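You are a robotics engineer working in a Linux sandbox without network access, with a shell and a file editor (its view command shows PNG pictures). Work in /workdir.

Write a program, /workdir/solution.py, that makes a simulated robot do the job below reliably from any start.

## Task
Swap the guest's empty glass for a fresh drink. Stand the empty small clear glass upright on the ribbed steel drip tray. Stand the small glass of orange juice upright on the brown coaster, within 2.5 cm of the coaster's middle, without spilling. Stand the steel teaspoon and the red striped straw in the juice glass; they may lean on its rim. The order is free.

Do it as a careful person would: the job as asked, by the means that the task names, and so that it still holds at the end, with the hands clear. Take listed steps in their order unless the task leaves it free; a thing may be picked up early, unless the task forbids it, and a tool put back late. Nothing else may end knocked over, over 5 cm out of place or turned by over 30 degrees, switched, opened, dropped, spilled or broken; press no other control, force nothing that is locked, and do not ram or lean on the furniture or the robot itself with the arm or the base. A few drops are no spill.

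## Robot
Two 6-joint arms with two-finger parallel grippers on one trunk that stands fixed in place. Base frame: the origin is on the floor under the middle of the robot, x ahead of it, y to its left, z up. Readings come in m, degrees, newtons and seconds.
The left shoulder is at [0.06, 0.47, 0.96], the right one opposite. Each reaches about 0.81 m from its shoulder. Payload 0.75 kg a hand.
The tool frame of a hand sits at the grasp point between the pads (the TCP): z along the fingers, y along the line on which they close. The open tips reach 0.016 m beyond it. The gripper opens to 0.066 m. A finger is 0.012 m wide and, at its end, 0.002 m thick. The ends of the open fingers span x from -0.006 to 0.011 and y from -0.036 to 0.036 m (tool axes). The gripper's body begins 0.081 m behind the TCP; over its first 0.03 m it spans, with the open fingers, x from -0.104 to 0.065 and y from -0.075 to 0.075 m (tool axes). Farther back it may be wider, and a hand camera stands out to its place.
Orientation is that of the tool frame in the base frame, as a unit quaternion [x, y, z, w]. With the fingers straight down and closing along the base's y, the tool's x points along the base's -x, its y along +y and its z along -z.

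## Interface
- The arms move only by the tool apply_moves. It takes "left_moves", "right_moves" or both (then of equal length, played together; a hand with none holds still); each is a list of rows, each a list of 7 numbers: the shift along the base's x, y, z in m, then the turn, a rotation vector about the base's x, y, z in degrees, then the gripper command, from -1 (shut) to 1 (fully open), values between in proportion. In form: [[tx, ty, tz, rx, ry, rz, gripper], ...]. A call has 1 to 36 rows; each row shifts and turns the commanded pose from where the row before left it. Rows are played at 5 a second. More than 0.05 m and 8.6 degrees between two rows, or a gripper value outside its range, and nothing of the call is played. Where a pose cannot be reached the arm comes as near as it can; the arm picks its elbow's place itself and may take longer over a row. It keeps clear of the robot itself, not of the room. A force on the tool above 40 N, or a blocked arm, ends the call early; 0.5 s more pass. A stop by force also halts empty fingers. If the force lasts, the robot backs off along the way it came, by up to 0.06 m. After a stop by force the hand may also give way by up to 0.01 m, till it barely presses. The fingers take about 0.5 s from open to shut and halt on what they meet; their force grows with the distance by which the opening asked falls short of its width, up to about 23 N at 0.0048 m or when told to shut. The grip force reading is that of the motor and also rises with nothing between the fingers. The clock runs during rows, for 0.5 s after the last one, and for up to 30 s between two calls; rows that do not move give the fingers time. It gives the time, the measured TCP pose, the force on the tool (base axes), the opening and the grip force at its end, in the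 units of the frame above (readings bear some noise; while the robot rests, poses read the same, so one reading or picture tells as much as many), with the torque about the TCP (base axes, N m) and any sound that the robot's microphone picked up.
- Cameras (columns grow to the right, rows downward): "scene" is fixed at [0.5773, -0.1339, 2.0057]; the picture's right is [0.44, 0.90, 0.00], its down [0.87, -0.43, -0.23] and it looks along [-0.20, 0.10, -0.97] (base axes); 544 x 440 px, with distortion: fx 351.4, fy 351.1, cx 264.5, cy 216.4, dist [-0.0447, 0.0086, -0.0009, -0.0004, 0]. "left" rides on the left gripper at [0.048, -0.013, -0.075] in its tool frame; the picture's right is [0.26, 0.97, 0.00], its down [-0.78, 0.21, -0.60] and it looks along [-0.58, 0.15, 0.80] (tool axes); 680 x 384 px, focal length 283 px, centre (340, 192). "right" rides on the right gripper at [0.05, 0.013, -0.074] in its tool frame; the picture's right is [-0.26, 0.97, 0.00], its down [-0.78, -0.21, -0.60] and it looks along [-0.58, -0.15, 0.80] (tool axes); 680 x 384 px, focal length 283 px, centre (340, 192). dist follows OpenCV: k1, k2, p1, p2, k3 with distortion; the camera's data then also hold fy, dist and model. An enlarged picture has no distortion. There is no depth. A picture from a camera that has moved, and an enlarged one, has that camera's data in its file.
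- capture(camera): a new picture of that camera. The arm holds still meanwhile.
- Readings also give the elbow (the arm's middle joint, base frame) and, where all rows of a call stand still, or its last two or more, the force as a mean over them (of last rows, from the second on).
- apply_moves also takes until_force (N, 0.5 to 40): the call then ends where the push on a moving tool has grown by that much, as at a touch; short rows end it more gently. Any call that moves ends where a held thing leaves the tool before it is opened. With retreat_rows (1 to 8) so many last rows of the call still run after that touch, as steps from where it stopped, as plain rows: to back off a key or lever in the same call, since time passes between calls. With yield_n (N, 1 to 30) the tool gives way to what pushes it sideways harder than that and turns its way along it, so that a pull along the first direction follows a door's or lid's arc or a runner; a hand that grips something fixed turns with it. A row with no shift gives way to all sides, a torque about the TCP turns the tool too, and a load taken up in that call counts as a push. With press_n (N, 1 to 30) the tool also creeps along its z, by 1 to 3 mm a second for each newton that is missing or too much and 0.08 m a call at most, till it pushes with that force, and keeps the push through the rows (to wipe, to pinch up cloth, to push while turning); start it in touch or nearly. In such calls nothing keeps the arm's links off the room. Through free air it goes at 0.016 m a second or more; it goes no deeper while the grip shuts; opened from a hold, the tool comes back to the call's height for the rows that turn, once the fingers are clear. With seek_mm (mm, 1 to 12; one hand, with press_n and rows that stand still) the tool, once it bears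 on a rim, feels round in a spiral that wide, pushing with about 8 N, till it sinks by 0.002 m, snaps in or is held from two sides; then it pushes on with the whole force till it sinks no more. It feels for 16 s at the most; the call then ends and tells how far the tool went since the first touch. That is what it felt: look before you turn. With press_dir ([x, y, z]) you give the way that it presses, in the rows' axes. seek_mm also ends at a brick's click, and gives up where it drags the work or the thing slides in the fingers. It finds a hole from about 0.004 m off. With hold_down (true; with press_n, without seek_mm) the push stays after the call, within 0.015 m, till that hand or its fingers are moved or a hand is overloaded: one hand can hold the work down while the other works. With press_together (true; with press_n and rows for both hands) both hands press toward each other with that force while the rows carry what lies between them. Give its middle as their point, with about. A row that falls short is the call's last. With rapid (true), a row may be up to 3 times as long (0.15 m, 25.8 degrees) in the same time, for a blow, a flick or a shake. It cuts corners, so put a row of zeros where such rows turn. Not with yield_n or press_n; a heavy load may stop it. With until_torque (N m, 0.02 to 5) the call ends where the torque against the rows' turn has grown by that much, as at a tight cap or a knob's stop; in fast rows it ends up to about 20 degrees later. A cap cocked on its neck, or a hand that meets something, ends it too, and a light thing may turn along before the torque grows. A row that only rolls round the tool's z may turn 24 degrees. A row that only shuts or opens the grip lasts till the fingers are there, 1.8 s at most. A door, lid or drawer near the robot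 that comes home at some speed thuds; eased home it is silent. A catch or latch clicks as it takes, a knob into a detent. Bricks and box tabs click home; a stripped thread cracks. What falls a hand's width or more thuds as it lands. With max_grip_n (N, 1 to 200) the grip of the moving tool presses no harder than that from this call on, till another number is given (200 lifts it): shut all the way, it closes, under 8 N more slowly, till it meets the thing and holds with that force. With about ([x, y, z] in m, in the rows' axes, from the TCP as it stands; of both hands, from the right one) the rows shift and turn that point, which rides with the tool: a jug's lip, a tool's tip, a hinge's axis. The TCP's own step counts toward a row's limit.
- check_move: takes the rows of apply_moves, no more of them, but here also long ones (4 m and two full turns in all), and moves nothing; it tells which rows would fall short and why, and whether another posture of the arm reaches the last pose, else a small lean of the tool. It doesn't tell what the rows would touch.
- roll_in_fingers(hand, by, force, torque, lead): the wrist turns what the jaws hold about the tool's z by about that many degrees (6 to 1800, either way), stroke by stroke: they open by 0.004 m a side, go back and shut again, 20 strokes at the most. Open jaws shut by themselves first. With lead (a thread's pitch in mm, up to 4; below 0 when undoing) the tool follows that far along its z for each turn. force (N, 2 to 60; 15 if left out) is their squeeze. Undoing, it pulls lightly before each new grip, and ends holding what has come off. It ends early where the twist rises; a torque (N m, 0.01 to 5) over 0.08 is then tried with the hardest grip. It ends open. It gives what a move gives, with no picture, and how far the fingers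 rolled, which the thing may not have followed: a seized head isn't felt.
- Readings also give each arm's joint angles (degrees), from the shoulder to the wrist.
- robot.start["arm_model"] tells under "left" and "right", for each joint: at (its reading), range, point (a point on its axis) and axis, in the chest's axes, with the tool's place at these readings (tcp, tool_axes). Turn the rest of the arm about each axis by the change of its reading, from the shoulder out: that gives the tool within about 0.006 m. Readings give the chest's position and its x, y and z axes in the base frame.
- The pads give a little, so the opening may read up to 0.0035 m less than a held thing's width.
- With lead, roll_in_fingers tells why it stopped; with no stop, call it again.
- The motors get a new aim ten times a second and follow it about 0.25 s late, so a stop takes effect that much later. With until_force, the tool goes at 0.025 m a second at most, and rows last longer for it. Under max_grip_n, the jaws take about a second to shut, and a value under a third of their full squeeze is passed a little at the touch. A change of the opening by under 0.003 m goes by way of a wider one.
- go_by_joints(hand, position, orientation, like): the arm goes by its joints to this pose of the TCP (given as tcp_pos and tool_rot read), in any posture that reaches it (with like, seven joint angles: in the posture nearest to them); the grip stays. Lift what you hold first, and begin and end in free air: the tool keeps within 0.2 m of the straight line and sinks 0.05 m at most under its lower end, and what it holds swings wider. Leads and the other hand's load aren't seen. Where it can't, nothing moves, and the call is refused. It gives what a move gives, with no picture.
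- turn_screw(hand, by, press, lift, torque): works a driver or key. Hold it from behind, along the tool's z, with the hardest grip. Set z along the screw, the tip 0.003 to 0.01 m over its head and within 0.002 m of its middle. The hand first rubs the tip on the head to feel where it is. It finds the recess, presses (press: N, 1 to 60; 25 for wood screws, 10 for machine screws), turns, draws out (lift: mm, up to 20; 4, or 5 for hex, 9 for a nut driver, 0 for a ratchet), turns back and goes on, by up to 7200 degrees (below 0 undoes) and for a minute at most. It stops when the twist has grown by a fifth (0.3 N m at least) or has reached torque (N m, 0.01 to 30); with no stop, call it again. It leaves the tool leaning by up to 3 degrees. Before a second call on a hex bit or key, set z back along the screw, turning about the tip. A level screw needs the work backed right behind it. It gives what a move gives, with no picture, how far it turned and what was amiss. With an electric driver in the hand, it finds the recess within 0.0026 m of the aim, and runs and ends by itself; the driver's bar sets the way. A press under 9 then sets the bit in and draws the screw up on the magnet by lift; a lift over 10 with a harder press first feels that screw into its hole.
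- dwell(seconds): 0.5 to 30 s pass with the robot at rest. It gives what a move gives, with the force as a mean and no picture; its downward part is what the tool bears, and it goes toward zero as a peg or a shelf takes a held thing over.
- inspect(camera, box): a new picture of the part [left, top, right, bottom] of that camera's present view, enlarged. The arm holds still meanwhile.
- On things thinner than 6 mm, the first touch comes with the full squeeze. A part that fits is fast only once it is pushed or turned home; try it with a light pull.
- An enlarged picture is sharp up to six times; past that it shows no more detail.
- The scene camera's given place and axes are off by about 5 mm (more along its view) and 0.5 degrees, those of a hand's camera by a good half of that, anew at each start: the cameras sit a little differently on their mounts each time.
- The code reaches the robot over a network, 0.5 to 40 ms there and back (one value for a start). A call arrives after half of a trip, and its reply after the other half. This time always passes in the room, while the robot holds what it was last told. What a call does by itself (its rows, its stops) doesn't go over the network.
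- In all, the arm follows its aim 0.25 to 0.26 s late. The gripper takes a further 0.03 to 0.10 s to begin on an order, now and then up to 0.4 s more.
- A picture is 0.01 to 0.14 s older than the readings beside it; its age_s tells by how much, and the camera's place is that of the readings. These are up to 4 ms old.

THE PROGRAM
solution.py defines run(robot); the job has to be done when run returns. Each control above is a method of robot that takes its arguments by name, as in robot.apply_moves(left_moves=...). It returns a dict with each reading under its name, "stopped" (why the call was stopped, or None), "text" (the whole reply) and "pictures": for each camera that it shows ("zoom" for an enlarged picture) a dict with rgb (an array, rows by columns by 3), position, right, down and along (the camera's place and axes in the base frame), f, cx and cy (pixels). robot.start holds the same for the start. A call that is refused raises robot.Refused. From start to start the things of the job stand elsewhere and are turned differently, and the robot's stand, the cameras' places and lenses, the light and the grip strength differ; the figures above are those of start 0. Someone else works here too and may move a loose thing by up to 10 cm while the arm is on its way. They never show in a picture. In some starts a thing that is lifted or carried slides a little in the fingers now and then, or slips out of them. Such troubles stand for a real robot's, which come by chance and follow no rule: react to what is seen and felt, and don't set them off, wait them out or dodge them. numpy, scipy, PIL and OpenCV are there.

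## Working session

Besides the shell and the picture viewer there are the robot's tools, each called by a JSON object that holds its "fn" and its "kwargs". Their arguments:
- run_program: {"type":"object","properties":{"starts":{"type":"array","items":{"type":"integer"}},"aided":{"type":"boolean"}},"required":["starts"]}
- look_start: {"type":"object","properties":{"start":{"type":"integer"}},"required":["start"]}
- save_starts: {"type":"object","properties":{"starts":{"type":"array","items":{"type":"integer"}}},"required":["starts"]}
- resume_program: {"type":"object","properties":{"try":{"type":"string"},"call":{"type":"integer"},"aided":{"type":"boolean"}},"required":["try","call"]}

Start 0 reads:
time: 0.0
left_tcp_pos: [0.3078, 0.1752, 1.0946]
left_tool_rot: [0.001, 1.0, 0.004, -0.004]
left_wrist_force: [0.7, -0.3, 0.1]
left_ft_torque: [0.02, -0.02, 0.0]
left_gripper_width: 0.0659
left_grip_force: 0.1
left_joint angles: [49.9, 6.0, 0.0, 76.0, 0.1, 98.7, 49.8]
left_elbow: [0.1175, 0.3973, 1.254]
right_tcp_pos: [0.2705, -0.1036, 1.094]
right_tool_rot: [0.0, 1.0, -0.005, -0.002]
right_wrist_force: [-0.7, 0.4, 0.4]
right_ft_torque: [-0.05, 0.0, 0.04]
right_gripper_width: 0.0661
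right_grip_force: 0.0
right_joint angles: [60.2, 14.0, 0.0, 65.1, -0.1, 101.6, 60.1]
right_elbow: [0.1258, -0.3542, 1.2387]
chest position: [-0.0, -0.0001, 0.9599]
chest axes: [[1.0, 0.0, 0.0], [0.0, 1.0, 0.0], [0.0, 0.0, 1.0]]
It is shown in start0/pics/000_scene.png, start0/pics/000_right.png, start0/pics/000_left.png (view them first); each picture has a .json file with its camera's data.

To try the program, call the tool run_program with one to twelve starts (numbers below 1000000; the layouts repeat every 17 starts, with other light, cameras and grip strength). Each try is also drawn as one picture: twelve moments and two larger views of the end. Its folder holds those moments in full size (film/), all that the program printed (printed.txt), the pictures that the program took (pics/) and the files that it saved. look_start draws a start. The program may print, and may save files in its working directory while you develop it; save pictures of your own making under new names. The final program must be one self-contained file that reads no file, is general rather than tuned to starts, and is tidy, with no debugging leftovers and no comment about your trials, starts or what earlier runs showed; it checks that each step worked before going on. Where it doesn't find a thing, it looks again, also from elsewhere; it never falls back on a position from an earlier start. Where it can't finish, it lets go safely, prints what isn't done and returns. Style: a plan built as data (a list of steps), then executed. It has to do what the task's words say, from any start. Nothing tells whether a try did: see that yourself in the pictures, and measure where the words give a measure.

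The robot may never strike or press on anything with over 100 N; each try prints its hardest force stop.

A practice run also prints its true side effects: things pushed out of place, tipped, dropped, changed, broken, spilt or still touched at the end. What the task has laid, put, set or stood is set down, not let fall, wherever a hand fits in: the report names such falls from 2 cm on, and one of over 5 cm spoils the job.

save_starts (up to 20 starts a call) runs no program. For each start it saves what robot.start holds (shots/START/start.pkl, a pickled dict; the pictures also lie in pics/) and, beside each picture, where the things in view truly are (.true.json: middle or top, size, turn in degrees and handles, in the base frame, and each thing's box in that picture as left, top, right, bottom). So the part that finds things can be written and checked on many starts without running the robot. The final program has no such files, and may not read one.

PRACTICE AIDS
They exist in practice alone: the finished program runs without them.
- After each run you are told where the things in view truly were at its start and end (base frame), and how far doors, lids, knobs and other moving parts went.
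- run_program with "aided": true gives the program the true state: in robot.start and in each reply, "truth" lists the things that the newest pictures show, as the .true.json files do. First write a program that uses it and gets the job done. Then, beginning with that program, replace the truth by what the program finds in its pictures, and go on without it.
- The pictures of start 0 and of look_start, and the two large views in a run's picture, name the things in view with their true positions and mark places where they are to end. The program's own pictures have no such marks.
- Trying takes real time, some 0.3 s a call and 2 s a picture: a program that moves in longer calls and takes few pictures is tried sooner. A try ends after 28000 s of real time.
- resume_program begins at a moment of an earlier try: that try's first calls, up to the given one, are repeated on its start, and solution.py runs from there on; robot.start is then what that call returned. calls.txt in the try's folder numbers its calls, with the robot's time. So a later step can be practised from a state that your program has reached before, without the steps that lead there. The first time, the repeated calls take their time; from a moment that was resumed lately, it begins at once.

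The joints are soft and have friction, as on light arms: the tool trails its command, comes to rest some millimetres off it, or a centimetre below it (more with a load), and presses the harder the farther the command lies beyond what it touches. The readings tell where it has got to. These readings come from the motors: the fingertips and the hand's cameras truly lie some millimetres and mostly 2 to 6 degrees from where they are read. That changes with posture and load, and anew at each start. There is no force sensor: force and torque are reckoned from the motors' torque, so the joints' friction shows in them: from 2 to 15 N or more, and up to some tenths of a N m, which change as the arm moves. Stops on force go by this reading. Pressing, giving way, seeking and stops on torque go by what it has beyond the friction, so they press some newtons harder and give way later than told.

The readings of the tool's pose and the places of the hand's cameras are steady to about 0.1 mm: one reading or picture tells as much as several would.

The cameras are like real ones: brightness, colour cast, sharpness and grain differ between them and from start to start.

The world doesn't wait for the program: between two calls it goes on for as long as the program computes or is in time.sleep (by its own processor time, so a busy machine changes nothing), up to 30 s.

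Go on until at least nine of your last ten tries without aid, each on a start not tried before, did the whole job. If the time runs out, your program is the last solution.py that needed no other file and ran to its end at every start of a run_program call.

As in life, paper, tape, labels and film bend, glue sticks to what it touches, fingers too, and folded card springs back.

```bash
cd /workdir; ls -laR . | head -50; nproc; python3 -c "import numpy, scipy, cv2, PIL; print(numpy.__version__, scipy.__version__, cv2.__version__, PIL.__version__)"; cat start0/pics/*.json
```

```text
.:
total 16
drwxr-xr-x  4 agent agent 4096 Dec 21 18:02 .
drwxr-xr-x 22 root  root  4096 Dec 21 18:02 ..
drwxr-xr-x  2 agent agent 4096 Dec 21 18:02 pics
drwxr-xr-x  3 agent agent 4096 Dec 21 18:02 start0

./pics:
total 8
drwxr-xr-x 2 agent agent 4096 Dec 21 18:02 .
drwxr-xr-x 4 agent agent 4096 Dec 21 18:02 ..

./start0:
total 12
drwxr-xr-x 3 agent agent 4096 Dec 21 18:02 .
drwxr-xr-x 4 agent agent 4096 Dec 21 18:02 ..
drwxr-xr-x 2 agent agent 4096 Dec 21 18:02 pics

./start0/pics:
total 904
drwxr-xr-x 2 agent agent   4096 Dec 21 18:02 .
drwxr-xr-x 3 agent agent   4096 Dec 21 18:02 ..
-rw-r--r-- 1 agent agent    192 Jan  1  1970 000_left.json
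-rw-r--r-- 1 agent agent 306076 Jan  1  1970 000_left.png
-rw-r--r-- 1 agent agent    200 Jan  1  1970 000_right.json
-rw-r--r-- 1 agent agent 309808 Jan  1  1970 000_right.png
-rw-r--r-- 1 agent agent    278 Jan  1  1970 000_scene.json
-rw-r--r-- 1 agent agent 283906 Jan  1  1970 000_scene.png
2
2.3.5 1.16.1 4.12.0 12.3.0
{"position": [0.261, 0.1603, 1.1683], "right": [-0.2541, 0.9671, 0.0079], "down": [0.7799, 0.2, 0.593], "along": [0.572, 0.1569, -0.8051], "f": 283.0, "cx": 340.0, "cy": 192.0, "age_s": 0.107}{"position": [0.2222, -0.0902, 1.167], "right": [0.2565, 0.9665, -0.0109], "down": [0.7768, -0.1994, 0.5973], "along": [0.5751, -0.1616, -0.8019], "f": 283.0, "cx": 340.0, "cy": 192.0, "age_s": 0.091}{"position": [0.5773, -0.1339, 2.0057], "right": [0.4428, 0.8966, 0.0], "down": [0.8731, -0.4311, -0.2278], "along": [-0.2042, 0.1009, -0.9737], "f": 351.4, "cx": 264.5, "cy": 216.4, "fy": 351.1, "dist": [-0.0447, 0.0086, -0.0009, -0.0004, 0], "model": "radial", "age_s": 0.094}
```

View /workdir/start0/pics/000_scene.png

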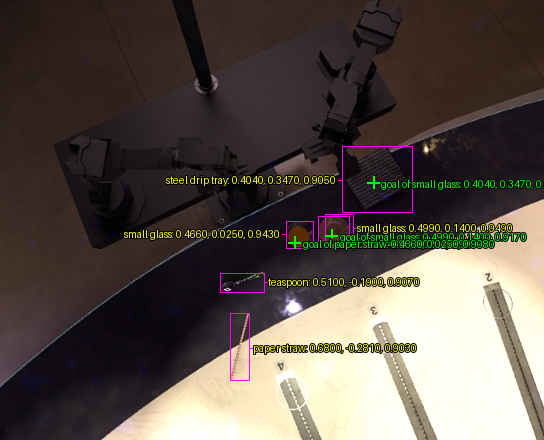

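View /workdir/start0/pics/000_right.png

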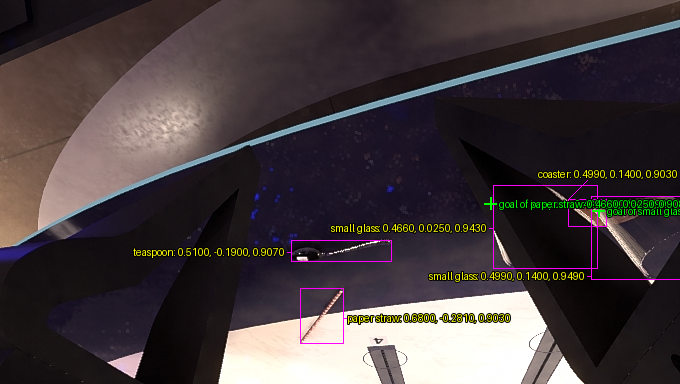

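View /workdir/start0/pics/000_left.png

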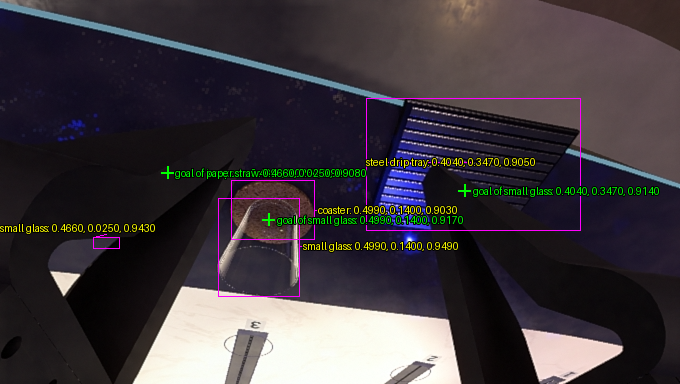

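{"fn": "save_starts", "kwargs": {"starts": [0,1,2,3,4,5,6,7,8,9,10,11,12,13,14,15,16]}}

```text
shots/0: start.pkl, pics/000_scene.true.json, pics/000_right.true.json, pics/000_left.true.json
shots/1: start.pkl, pics/000_scene.true.json, pics/000_right.true.json, pics/000_left.true.json
shots/2: start.pkl, pics/000_scene.true.json, pics/000_right.true.json, pics/000_left.true.json
shots/3: start.pkl, pics/000_scene.true.json, pics/000_right.true.json, pics/000_left.true.json
shots/4: start.pkl, pics/000_scene.true.json, pics/000_right.true.json, pics/000_left.true.json
shots/5: start.pkl, pics/000_scene.true.json, pics/000_right.true.json, pics/000_left.true.json
shots/6: start.pkl, pics/000_scene.true.json, pics/000_right.true.json, pics/000_left.true.json
shots/7: start.pkl, pics/000_scene.true.json, pics/000_right.true.json, pics/000_left.true.json
shots/8: start.pkl, pics/000_scene.true.json, pics/000_right.true.json, pics/000_left.true.json
shots/9: start.pkl, pics/000_scene.true.json, pics/000_right.true.json, pics/000_left.true.json
shots/10: start.pkl, pics/000_scene.true.json, pics/000_right.true.json, pics/000_left.true.json
shots/11: start.pkl, pics/000_scene.true.json, pics/000_right.true.json, pics/000_left.true.json
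shots/12: start.pkl, pics/000_scene.true.json, pics/000_right.true.json, pics/000_left.true.json
shots/13: start.pkl, pics/000_scene.true.json, pics/000_right.true.json, pics/000_left.true.json
shots/14: start.pkl, pics/000_scene.true.json, pics/000_right.true.json, pics/000_left.true.json
shots/15: start.pkl, pics/000_scene.true.json, pics/000_right.true.json, pics/000_left.true.json
shots/16: start.pkl, pics/000_scene.true.json, pics/000_right.true.json, pics/000_left.true.json
```

```bash
cd /workdir; ls -la shots/0 shots/0/pics; cat shots/0/pics/000_scene.true.json; python3 -c "
import pickle,pprint
s=pickle.load(open('shots/0/start.pkl','rb'))
for k,v in s.items():
    if k=='pictures':
        for c,p in v.items(): print(c,{a:(b.shape if a=='rgb' else b) for a,b in p.items()})
    else: print(k, repr(v))
"
```

```text
shots/0:
total 2248
drwxr-xr-x  3 agent agent    4096 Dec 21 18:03 .
drwxr-xr-x 19 agent agent    4096 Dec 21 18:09 ..
drwxr-xr-x  2 agent agent    4096 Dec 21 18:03 pics
-rw-r--r--  1 agent agent 2289596 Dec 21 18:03 start.pkl

shots/0/pics:
total 940
drwxr-xr-x 2 agent agent   4096 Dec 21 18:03 .
drwxr-xr-x 3 agent agent   4096 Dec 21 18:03 ..
-rw-r--r-- 1 agent agent    192 Jan  1  1970 000_left.json
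-rw-r--r-- 1 agent agent 316064 Jan  1  1970 000_left.png
-rw-r--r-- 1 agent agent   1113 Jan  1  1970 000_left.true.json
-rw-r--r-- 1 agent agent    200 Jan  1  1970 000_right.json
-rw-r--r-- 1 agent agent 319240 Jan  1  1970 000_right.png
-rw-r--r-- 1 agent agent   1144 Jan  1  1970 000_right.true.json
-rw-r--r-- 1 agent agent    278 Jan  1  1970 000_scene.json
-rw-r--r-- 1 agent agent 288069 Jan  1  1970 000_scene.png
-rw-r--r-- 1 agent agent   1173 Jan  1  1970 000_scene.true.json
{"time_s": 0.0, "things": [{"name": "small glass", "centre": [0.499, 0.14, 0.949], "size": [0.078, 0.076, 0.085], "yaw": -90.0, "tilt": 0, "foot_top_z": [0.906, 0.991], "box": [325, 214, 353, 241]}, {"name": "steel drip tray", "centre": [0.404, 0.347, 0.905], "size": [0.16, 0.19, 0.011], "yaw": -178.0, "tilt": 0, "foot_top_z": [0.9, 0.911], "box": [342, 146, 412, 212]}, {"name": "small glass", "centre": [0.466, 0.025, 0.943], "size": [0.078, 0.076, 0.085], "yaw": -66.0, "tilt": 0, "foot_top_z": [0.9, 0.985], "box": [286, 221, 313, 248]}, {"name": "coaster", "centre": [0.499, 0.14, 0.903], "size": [0.1, 0.1, 0.006], "yaw": -90.0, "tilt": 0, "foot_top_z": [0.9, 0.906], "box": [318, 216, 349, 247]}, {"name": "teaspoon", "centre": [0.51, -0.19, 0.907], "size": [0.14, 0.029, 0.014], "yaw": -96.0, "tilt": 0, "foot_top_z": [0.9, 0.914], "handles": [[0.512, -0.171, 0.907]], "box": [220, 273, 264, 292]}, {"name": "small glass", "top": [0.466, 0.025, 0.908], "size": [0.041, 0.041], "yaw": -66.0}, {"name": "paper straw", "centre": [0.68, -0.281, 0.903], "size": [0.197, 0.006, 0.006], "yaw": 139.0, "tilt": 0, "foot_top_z": [0.9, 0.906], "box": [230, 313, 249, 380]}]}stopped None
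text 'time: 0.0\nleft_tcp_pos: [0.3078, 0.1752, 1.0946]\nleft_tool_rot: [0.001, 1.0, 0.004, -0.004]\nleft_wrist_force: [0.7, -0.3, 0.1]\nleft_ft_torque: [0.02, -0.02, 0.0]\nleft_gripper_width: 0.0659\nleft_grip_force: 0.1\nleft_joint angles: [49.9, 6.0, 0.0, 76.0, 0.1, 98.7, 49.8]\nleft_elbow: [0.1175, 0.3973, 1.254]\nright_tcp_pos: [0.2705, -0.1036, 1.094]\nright_tool_rot: [0.0, 1.0, -0.005, -0.002]\nright_wrist_force: [-0.7, 0.4, 0.4]\nright_ft_torque: [-0.05, 0.0, 0.04]\nright_gripper_width: 0.0661\nright_grip_force: 0.0\nright_joint angles: [60.2, 14.0, 0.0, 65.1, -0.1, 101.6, 60.1]\nright_elbow: [0.1258, -0.3542, 1.2387]\nchest position: [-0.0, -0.0001, 0.9599]\nchest axes: [[1.0, 0.0, 0.0], [0.0, 1.0, 0.0], [0.0, 0.0, 1.0]]'
time 0.0
left_tcp_pos [0.3078, 0.1752, 1.0946]
left_tool_rot [0.001, 1.0, 0.004, -0.004]
left_wrist_force [0.7, -0.3, 0.1]
left_ft_torque [0.02, -0.02, 0.0]
left_gripper_width 0.0659
left_grip_force 0.1
left_joint angles [49.9, 6.0, 0.0, 76.0, 0.1, 98.7, 49.8]
left_elbow [0.1175, 0.3973, 1.254]
right_tcp_pos [0.2705, -0.1036, 1.094]
right_tool_rot [0.0, 1.0, -0.005, -0.002]
right_wrist_force [-0.7, 0.4, 0.4]
right_ft_torque [-0.05, 0.0, 0.04]
right_gripper_width 0.0661
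right_grip_force 0.0
right_joint angles [60.2, 14.0, 0.0, 65.1, -0.1, 101.6, 60.1]
right_elbow [0.1258, -0.3542, 1.2387]
chest position [-0.0, -0.0001, 0.9599]
chest axes [[1.0, 0.0, 0.0], [0.0, 1.0, 0.0], [0.0, 0.0, 1.0]]
scene {'position': array([ 0.5773, -0.1339,  2.0057]), 'right': array([0.4428, 0.8966, 0.    ]), 'down': array([ 0.8731, -0.4311, -0.2278]), 'along': array([-0.2042,  0.1009, -0.9737]), 'f': 351.4, 'cx': 264.5, 'cy': 216.4, 'fy': 351.1, 'dist': array([-0.0447,  0.0086, -0.0009, -0.0004,  0.    ]), 'model': 'radial', 'age_s': 0.094, 'rgb': (440, 544, 3)}
right {'position': array([ 0.2222, -0.0902,  1.167 ]), 'right': array([ 0.2565,  0.9665, -0.0109]), 'down': array([ 0.7768, -0.1994,  0.5973]), 'along': array([ 0.5751, -0.1616, -0.8019]), 'f': 283.0, 'cx': 340.0, 'cy': 192.0, 'age_s': 0.091, 'rgb': (384, 680, 3)}
left {'position': array([0.261 , 0.1603, 1.1683]), 'right': array([-0.2541,  0.9671,  0.0079]), 'down': array([0.7799, 0.2   , 0.593 ]), 'along': array([ 0.572 ,  0.1569, -0.8051]), 'f': 283.0, 'cx': 340.0, 'cy': 192.0, 'age_s': 0.107, 'rgb': (384, 680, 3)}
arm_model {'left': {'at': [49.88, 5.96, 0.0, 75.96, 0.12, 98.75, 49.79], 'range': [[-175.0, 175.0], [-104.0, 70.0], [0.0, 0.0], [2.0, 178.0], [-175.0, 175.0], [-105.0, 126.0], [-175.0, 175.0]], 'point': [[0.06, 0.47, -0.048], [0.06, 0.47, 0.0], [0.06, 0.47, 0.0], [0.1182, 0.4009, 0.2922], [0.2458, 0.2495, 0.3203], [0.3096, 0.1737, 0.3344], [0.3087, 0.1745, 0.2296]], 'axis': [[0.0, 0.0, -1.0], [0.7647, 0.6444, 0.0], [0.0, 0.0, 0.0], [0.7647, 0.6444, 0.0], [-0.638, 0.7571, -0.1406], [0.7649, 0.6441, -0.002], [0.009, -0.0075, 0.9999]], 'slides': [False, False, False, False, False, False, False], 'tcp': [0.3079, 0.1752, 0.1346], 'tool_axes': [[-1.0, 0.001, 0.0082], [0.0011, 1.0, 0.0075], [-0.0082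, 0.0075, -0.9999]]}, 'right': {'at': [60.15, 13.99, 0.0, 65.06, -0.05, 101.57, 60.09], 'range': [[-175.0, 175.0], [-104.0, 70.0], [0.0, 0.0], [2.0, 178.0], [-175.0, 175.0], [-105.0, 126.0], [-175.0, 175.0]], 'point': [[0.06, -0.47, -0.0481], [0.06, -0.47, 0.0], [0.06, -0.47, 0.0], [0.1249, -0.357, 0.2767], [0.2226, -0.1867, 0.3147], [0.2715, -0.1015, 0.3337], [0.271, -0.1025, 0.2289]], 'axis': [[0.0, 0.0, 1.0], [-0.8673, 0.4977, 0.0], [0.0, 0.0, 0.0], [-0.8673, 0.4977, 0.0], [0.4887, 0.8516, 0.1899], [-0.8673, 0.4979, -0.0009], [-0.0047, -0.0099, -0.9999]], 'slides': [False, False, False, False, False, False, False], 'tcp': [0.2706, -0.1035, 0.1339], 'tool_axes': [[-1.0, 0.0, 0.0039], [0.0, 1.0, -0.0099], [-0.0039, -0.0099, -0.9999]]}}
```

```bash
cd /workdir; cat > truths.py <<'E'
import json,pickle,numpy as np
for i in range(17):
    s=pickle.load(open(f'shots/{i}/start.pkl','rb'))
    print('---',i, s['left_tcp_pos'], s['right_tcp_pos'], s['chest position'], s['pictures']['scene']['position'], s['pictures']['scene']['f'], s['arm_model']['left']['point'][1])
    t=json.load(open(f'shots/{i}/pics/000_scene.true.json'))
    for x in t['things']:
        if 'centre' in x: print('   ',x['name'],x['centre'],x['size'],x['yaw'],x['foot_top_z'],x.get('handles',''))
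        else: print('   ',x)
E
python3 truths.py
python3 -c "
import pickle,numpy as np,cv2
for k,rng in enumerate([range(0,6),range(6,12),range(12,17)]):
    ims=[pickle.load(open(f'shots/{i}/start.pkl','rb'))['pictures']['scene']['rgb'] for i in rng]
    while len(ims)<6: ims.append(ims[0]*0)
    print([i.shape for i in ims])
    ims=[cv2.resize(i,(544,440)) for i in ims]
    cv2.imwrite(f'/tmp/m{k}.png',np.vstack([np.hstack(ims[:3]),np.hstack(ims[3:])])[:,:,::-1])
"
```

```text
--- 0 [0.3078, 0.1752, 1.0946] [0.2705, -0.1036, 1.094] [-0.0, -0.0001, 0.9599] [ 0.5773 -0.1339  2.0057] 351.4 [0.06, 0.47, 0.0]
    small glass [0.499, 0.14, 0.949] [0.078, 0.076, 0.085] -90.0 [0.906, 0.991] 
    steel drip tray [0.404, 0.347, 0.905] [0.16, 0.19, 0.011] -178.0 [0.9, 0.911] 
    small glass [0.466, 0.025, 0.943] [0.078, 0.076, 0.085] -66.0 [0.9, 0.985] 
    coaster [0.499, 0.14, 0.903] [0.1, 0.1, 0.006] -90.0 [0.9, 0.906] 
    teaspoon [0.51, -0.19, 0.907] [0.14, 0.029, 0.014] -96.0 [0.9, 0.914] [[0.512, -0.171, 0.907]]
    {'name': 'small glass', 'top': [0.466, 0.025, 0.908], 'size': [0.041, 0.041], 'yaw': -66.0}
    paper straw [0.68, -0.281, 0.903] [0.197, 0.006, 0.006] 139.0 [0.9, 0.906] 
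--- 1 [0.3247, 0.7209, 1.0794] [0.2607, -0.1273, 1.0942] [-0.0002, -0.0, 0.9599] [0.3746 0.3249 2.0777] 512.2 [0.06, 0.47, 0.0]
    small glass [0.46, 0.144, 0.949] [0.078, 0.076, 0.085] -90.0 [0.906, 0.991] 
    steel drip tray [0.614, 0.279, 0.905] [0.16, 0.19, 0.011] -174.0 [0.9, 0.911] 
    small glass [0.435, -0.067, 0.943] [0.078, 0.076, 0.085] -152.0 [0.9, 0.985] 
    coaster [0.46, 0.144, 0.903] [0.1, 0.1, 0.006] -90.0 [0.9, 0.906] 
    teaspoon [0.596, -0.103, 0.907] [0.14, 0.029, 0.014] -151.0 [0.9, 0.914] [[0.613, -0.094, 0.907]]
    {'name': 'small glass', 'top': [0.435, -0.067, 0.908], 'size': [0.041, 0.041], 'yaw': -152.0}
    paper straw [0.529, -0.282, 0.903] [0.197, 0.006, 0.006] -118.0 [0.9, 0.906] 
--- 2 [0.3788, 0.3402, 1.0949] [0.2878, -0.0383, 1.0926] [0.0001, -0.0001, 0.9602] [ 0.4766 -0.0111  1.9847] 414.9 [0.06, 0.47, 0.0]
    small glass [0.46, 0.256, 0.949] [0.078, 0.076, 0.085] -90.0 [0.906, 0.991] 
    steel drip tray [0.552, 0.464, 0.905] [0.16, 0.19, 0.011] 44.0 [0.9, 0.911] 
    small glass [0.516, 0.079, 0.943] [0.078, 0.076, 0.085] -47.0 [0.9, 0.985] 
    coaster [0.46, 0.256, 0.903] [0.1, 0.1, 0.006] -90.0 [0.9, 0.906] 
    teaspoon [0.5, -0.014, 0.907] [0.14, 0.029, 0.014] 0.0 [0.9, 0.914] [[0.481, -0.014, 0.907]]
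    {'name': 'small glass', 'top': [0.516, 0.079, 0.908], 'size': [0.041, 0.041], 'yaw': -47.0}
    paper straw [0.552, -0.2, 0.903] [0.197, 0.006, 0.006] 51.0 [0.9, 0.906] 
--- 3 [0.319, 0.3466, 1.0955] [0.2889, -0.0281, 1.0928] [-0.0, -0.0, 0.9601] [0.661  0.4297 1.8878] 483.4 [0.06, 0.47, 0.0]
    small glass [0.41, 0.264, 0.949] [0.078, 0.076, 0.085] -90.0 [0.906, 0.991] 
    steel drip tray [0.449, 0.495, 0.905] [0.16, 0.19, 0.011] 136.0 [0.9, 0.911] 
    small glass [0.395, 0.162, 0.943] [0.078, 0.076, 0.085] -106.0 [0.9, 0.985] 
    coaster [0.41, 0.264, 0.903] [0.1, 0.1, 0.006] -90.0 [0.9, 0.906] 
    teaspoon [0.472, -0.003, 0.907] [0.14, 0.029, 0.014] 37.0 [0.9, 0.914] [[0.457, -0.015, 0.907]]
    {'name': 'small glass', 'top': [0.395, 0.162, 0.908], 'size': [0.041, 0.041], 'yaw': -106.0}
    paper straw [0.495, -0.137, 0.903] [0.197, 0.006, 0.006] -5.0 [0.9, 0.906] 
--- 4 [0.311, 0.7349, 1.0809] [0.2818, -0.069, 1.0934] [0.0002, 0.0, 0.9599] [0.3988 0.3141 2.1097] 432.5 [0.06, 0.47, 0.0]
    small glass [0.46, 0.156, 0.949] [0.078, 0.076, 0.085] -90.0 [0.906, 0.991] 
    steel drip tray [0.525, 0.368, 0.905] [0.16, 0.19, 0.011] 152.0 [0.9, 0.911] 
    small glass [0.418, -0.017, 0.943] [0.078, 0.076, 0.085] -60.0 [0.9, 0.985] 
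    coaster [0.46, 0.156, 0.903] [0.1, 0.1, 0.006] -90.0 [0.9, 0.906] 
    teaspoon [0.544, -0.14, 0.907] [0.14, 0.029, 0.014] 137.0 [0.9, 0.914] [[0.558, -0.153, 0.907]]
    {'name': 'small glass', 'top': [0.418, -0.017, 0.908], 'size': [0.041, 0.041], 'yaw': -60.0}
    paper straw [0.557, -0.302, 0.903] [0.197, 0.006, 0.006] -44.0 [0.9, 0.906] 
--- 5 [0.3722, 0.6593, 1.083] [0.3071, -0.1771, 1.0953] [-0.0, -0.0001, 0.9601] [0.3137 0.2799 2.075 ] 503.4 [0.06, 0.47, 0.0]
    small glass [0.46, -0.014, 0.949] [0.078, 0.076, 0.085] -90.0 [0.906, 0.991] 
    steel drip tray [0.612, 0.231, 0.905] [0.16, 0.19, 0.011] 88.0 [0.9, 0.911] 
    small glass [0.577, -0.159, 0.943] [0.078, 0.076, 0.085] 12.0 [0.9, 0.985] 
    coaster [0.46, -0.014, 0.903] [0.1, 0.1, 0.006] -90.0 [0.9, 0.906] 
    teaspoon [0.541, -0.301, 0.907] [0.14, 0.029, 0.014] 173.0 [0.9, 0.914] [[0.56, -0.303, 0.907]]
    {'name': 'small glass', 'top': [0.577, -0.159, 0.908], 'size': [0.041, 0.041], 'yaw': 12.0}
    paper straw [0.594, -0.365, 0.903] [0.197, 0.006, 0.006] -2.0 [0.9, 0.906] 
--- 6 [0.3363, 0.7091, 1.0803] [0.2636, -0.1212, 1.0941] [0.0, -0.0002, 0.9601] [0.1704 0.2518 2.0758] 491.5 [0.06, 0.47, 0.0]
    small glass [0.46, 0.093, 0.949] [0.078, 0.076, 0.085] -90.0 [0.906, 0.991] 
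    steel drip tray [0.487, 0.337, 0.905] [0.16, 0.19, 0.011] -114.0 [0.9, 0.911] 
    small glass [0.416, -0.064, 0.943] [0.078, 0.076, 0.085] -106.0 [0.9, 0.985] 
    coaster [0.46, 0.093, 0.903] [0.1, 0.1, 0.006] -90.0 [0.9, 0.906] 
    teaspoon [0.517, -0.194, 0.907] [0.14, 0.029, 0.014] 34.0 [0.9, 0.914] [[0.501, -0.205, 0.907]]
    {'name': 'small glass', 'top': [0.416, -0.064, 0.908], 'size': [0.041, 0.041], 'yaw': -106.0}
    paper straw [0.511, -0.33, 0.903] [0.197, 0.006, 0.006] 24.0 [0.9, 0.906] 
--- 7 [0.2778, 0.0843, 1.1233] [0.2728, -0.226, 1.1477] [-0.0001, -0.0, 0.96] [0.4829 0.0837 1.9307] 522.3 [0.06, 0.47, 0.0]
    small glass [0.41, 0.021, 0.949] [0.078, 0.076, 0.085] -90.0 [0.906, 0.991] 
    steel drip tray [0.429, 0.212, 0.905] [0.16, 0.19, 0.011] 2.0 [0.9, 0.911] 
    small glass [0.391, -0.158, 0.943] [0.078, 0.076, 0.085] -67.0 [0.9, 0.985] 
    coaster [0.41, 0.021, 0.903] [0.1, 0.1, 0.006] -90.0 [0.9, 0.906] 
    teaspoon [0.56, -0.218, 0.907] [0.14, 0.029, 0.014] -123.0 [0.9, 0.914] [[0.571, -0.202, 0.907]]
    {'name': 'small glass', 'top': [0.391, -0.158, 0.908], 'size': [0.041, 0.041], 'yaw': -67.0}
    paper straw [0.541, -0.324, 0.903] [0.197, 0.006, 0.006] 173.0 [0.9, 0.906] 
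--- 8 [0.2889, 0.0321, 1.0935] [0.3255, -0.2631, 1.0954] [-0.0001, 0.0, 0.9599] [0.3756 0.3633 1.9681] 371.4 [0.06, 0.47, 0.0]
    small glass [0.41, -0.003, 0.949] [0.078, 0.076, 0.085] -90.0 [0.906, 0.991] 
    steel drip tray [0.464, 0.318, 0.905] [0.16, 0.19, 0.011] 148.0 [0.9, 0.911] 
    small glass [0.387, -0.23, 0.943] [0.078, 0.076, 0.085] 147.0 [0.9, 0.985] 
    coaster [0.41, -0.003, 0.903] [0.1, 0.1, 0.006] -90.0 [0.9, 0.906] 
    teaspoon [0.573, -0.197, 0.907] [0.14, 0.029, 0.014] 140.0 [0.9, 0.914] [[0.588, -0.209, 0.907]]
    {'name': 'small glass', 'top': [0.387, -0.23, 0.908], 'size': [0.041, 0.041], 'yaw': 147.0}
    paper straw [0.569, -0.413, 0.903] [0.197, 0.006, 0.006] -14.0 [0.9, 0.906] 
--- 9 [0.2933, 0.1994, 1.1307] [0.2886, -0.0334, 1.0925] [0.0001, 0.0, 0.96] [ 0.3626 -0.1112  1.8986] 377.1 [0.06, 0.47, 0.0]
    small glass [0.41, 0.178, 0.949] [0.078, 0.076, 0.085] -90.0 [0.906, 0.991] 
    steel drip tray [0.574, 0.415, 0.905] [0.16, 0.19, 0.011] 147.0 [0.9, 0.911] 
    small glass [0.54, 0.093, 0.943] [0.078, 0.076, 0.085] -54.0 [0.9, 0.985] 
    coaster [0.41, 0.178, 0.903] [0.1, 0.1, 0.006] -90.0 [0.9, 0.906] 
    teaspoon [0.514, -0.061, 0.907] [0.14, 0.029, 0.014] -42.0 [0.9, 0.914] [[0.499, -0.048, 0.907]]
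    {'name': 'small glass', 'top': [0.54, 0.093, 0.908], 'size': [0.041, 0.041], 'yaw': -54.0}
    paper straw [0.504, -0.187, 0.903] [0.197, 0.006, 0.006] 6.0 [0.9, 0.906] 
--- 10 [0.3084, 0.1743, 1.0944] [0.2655, -0.1167, 1.0942] [-0.0, -0.0, 0.9601] [0.6221 0.3864 1.9583] 401.8 [0.06, 0.47, 0.0]
    small glass [0.585, 0.14, 0.949] [0.078, 0.076, 0.085] -90.0 [0.906, 0.991] 
    steel drip tray [0.603, 0.42, 0.905] [0.16, 0.19, 0.011] 153.0 [0.9, 0.911] 
    small glass [0.469, -0.084, 0.943] [0.078, 0.076, 0.085] 70.0 [0.9, 0.985] 
    coaster [0.585, 0.14, 0.903] [0.1, 0.1, 0.006] -90.0 [0.9, 0.906] 
    teaspoon [0.64, -0.144, 0.907] [0.14, 0.029, 0.014] -157.0 [0.9, 0.914] [[0.658, -0.136, 0.907]]
    {'name': 'small glass', 'top': [0.469, -0.084, 0.908], 'size': [0.041, 0.041], 'yaw': 70.0}
    paper straw [0.592, -0.286, 0.903] [0.197, 0.006, 0.006] -128.0 [0.9, 0.906] 
--- 11 [0.3323, 0.2545, 1.0946] [0.2884, -0.03, 1.0934] [-0.0001, 0.0001, 0.9599] [0.573  0.1654 1.9684] 417.1 [0.06, 0.47, 0.0]
    small glass [0.46, 0.249, 0.949] [0.078, 0.076, 0.085] -90.0 [0.906, 0.991] 
    steel drip tray [0.607, 0.442, 0.905] [0.16, 0.19, 0.011] -154.0 [0.9, 0.911] 
    small glass [0.588, 0.089, 0.943] [0.078, 0.076, 0.085] -5.0 [0.9, 0.985] 
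    coaster [0.46, 0.249, 0.903] [0.1, 0.1, 0.006] -90.0 [0.9, 0.906] 
    teaspoon [0.539, -0.075, 0.907] [0.14, 0.029, 0.014] -105.0 [0.9, 0.914] [[0.544, -0.056, 0.907]]
    {'name': 'small glass', 'top': [0.588, 0.089, 0.908], 'size': [0.041, 0.041], 'yaw': -5.0}
    paper straw [0.534, -0.227, 0.903] [0.197, 0.006, 0.006] 5.0 [0.9, 0.906] 
--- 12 [0.3138, 0.1654, 1.0946] [0.2628, -0.122, 1.1345] [-0.0001, 0.0001, 0.96] [0.7761 0.2677 2.2254] 575.3 [0.06, 0.47, 0.0]
    small glass [0.375, 0.14, 0.949] [0.078, 0.076, 0.085] -90.0 [0.906, 0.991] 
    steel drip tray [0.519, 0.295, 0.905] [0.16, 0.19, 0.011] 84.0 [0.9, 0.911] 
    small glass [0.498, -0.028, 0.943] [0.078, 0.076, 0.085] -159.0 [0.9, 0.985] 
    coaster [0.375, 0.14, 0.903] [0.1, 0.1, 0.006] -90.0 [0.9, 0.906] 
    teaspoon [0.528, -0.139, 0.907] [0.14, 0.029, 0.014] 163.0 [0.9, 0.914] [[0.547, -0.145, 0.907]]
    {'name': 'small glass', 'top': [0.498, -0.028, 0.908], 'size': [0.041, 0.041], 'yaw': -159.0}
    paper straw [0.53, -0.272, 0.903] [0.197, 0.006, 0.006] -144.0 [0.9, 0.906] 
--- 13 [0.3847, 0.6365, 1.0778] [0.3148, -0.2755, 1.125] [-0.0002, 0.0, 0.9601] [0.1563 0.0355 2.1013] 380.9 [0.06, 0.47, 0.0]
    small glass [0.46, -0.045, 0.949] [0.078, 0.076, 0.085] -90.0 [0.906, 0.991] 
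    steel drip tray [0.459, 0.134, 0.905] [0.16, 0.19, 0.011] -174.0 [0.9, 0.911] 
    small glass [0.558, -0.133, 0.943] [0.078, 0.076, 0.085] -99.0 [0.9, 0.985] 
    coaster [0.46, -0.045, 0.903] [0.1, 0.1, 0.006] -90.0 [0.9, 0.906] 
    teaspoon [0.487, -0.323, 0.907] [0.14, 0.029, 0.014] 10.0 [0.9, 0.914] [[0.468, -0.327, 0.907]]
    {'name': 'small glass', 'top': [0.558, -0.133, 0.908], 'size': [0.041, 0.041], 'yaw': -99.0}
    paper straw [0.588, -0.468, 0.903] [0.197, 0.006, 0.006] 17.0 [0.9, 0.906] 
--- 14 [0.2896, 0.0233, 1.093] [0.2968, -0.1932, 1.0947] [-0.0002, -0.0001, 0.9602] [ 0.3653 -0.3448  1.9511] 450.4 [0.06, 0.47, 0.0]
    small glass [0.41, -0.03, 0.949] [0.078, 0.076, 0.085] -90.0 [0.906, 0.991] 
    steel drip tray [0.519, 0.247, 0.905] [0.16, 0.19, 0.011] -135.0 [0.9, 0.911] 
    small glass [0.515, -0.129, 0.943] [0.078, 0.076, 0.085] -145.0 [0.9, 0.985] 
    coaster [0.41, -0.03, 0.903] [0.1, 0.1, 0.006] -90.0 [0.9, 0.906] 
    teaspoon [0.472, -0.323, 0.907] [0.14, 0.029, 0.014] 7.0 [0.9, 0.914] [[0.453, -0.326, 0.907]]
    {'name': 'small glass', 'top': [0.515, -0.129, 0.908], 'size': [0.041, 0.041], 'yaw': -145.0}
    paper straw [0.585, -0.411, 0.903] [0.197, 0.006, 0.006] 6.0 [0.9, 0.906] 
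--- 15 [0.3746, 0.655, 1.0817] [0.3, -0.1887, 1.0949] [-0.0001, 0.0001, 0.9599] [0.4945 0.0207 2.1237] 559.6 [0.06, 0.47, 0.0]
    small glass [0.46, -0.006, 0.949] [0.078, 0.076, 0.085] -90.0 [0.906, 0.991] 
    steel drip tray [0.473, 0.198, 0.905] [0.16, 0.19, 0.011] -171.0 [0.9, 0.911] 
    small glass [0.501, -0.133, 0.943] [0.078, 0.076, 0.085] 121.0 [0.9, 0.985] 
    coaster [0.46, -0.006, 0.903] [0.1, 0.1, 0.006] -90.0 [0.9, 0.906] 
    teaspoon [0.569, -0.286, 0.907] [0.14, 0.029, 0.014] -13.0 [0.9, 0.914] [[0.55, -0.282, 0.907]]
    {'name': 'small glass', 'top': [0.501, -0.133, 0.908], 'size': [0.041, 0.041], 'yaw': 121.0}
    paper straw [0.551, -0.407, 0.903] [0.197, 0.006, 0.006] -48.0 [0.9, 0.906] 
--- 16 [0.3078, 0.1761, 1.0947] [0.2793, -0.0776, 1.0931] [0.0001, -0.0, 0.96] [0.5552 0.196  2.0164] 395.2 [0.06, 0.47, 0.0]
    small glass [0.46, 0.135, 0.949] [0.078, 0.076, 0.085] -90.0 [0.906, 0.991] 
    steel drip tray [0.547, 0.433, 0.905] [0.16, 0.19, 0.011] -178.0 [0.9, 0.911] 
    small glass [0.426, 0.012, 0.943] [0.078, 0.076, 0.085] 52.0 [0.9, 0.985] 
    coaster [0.46, 0.135, 0.903] [0.1, 0.1, 0.006] -90.0 [0.9, 0.906] 
    teaspoon [0.528, -0.073, 0.907] [0.14, 0.029, 0.014] 2.0 [0.9, 0.914] [[0.509, -0.074, 0.907]]
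    {'name': 'small glass', 'top': [0.426, 0.012, 0.908], 'size': [0.041, 0.041], 'yaw': 52.0}
    paper straw [0.508, -0.354, 0.903] [0.197, 0.006, 0.006] -138.0 [0.9, 0.906] 
[(440, 544, 3), (440, 544, 3), (440, 544, 3), (440, 544, 3), (440, 544, 3), (440, 544, 3)]
[(440, 544, 3), (440, 544, 3), (440, 544, 3), (440, 544, 3), (440, 544, 3), (440, 544, 3)]
[(440, 544, 3), (440, 544, 3), (440, 544, 3), (440, 544, 3), (440, 544, 3), (440, 544, 3)]
```

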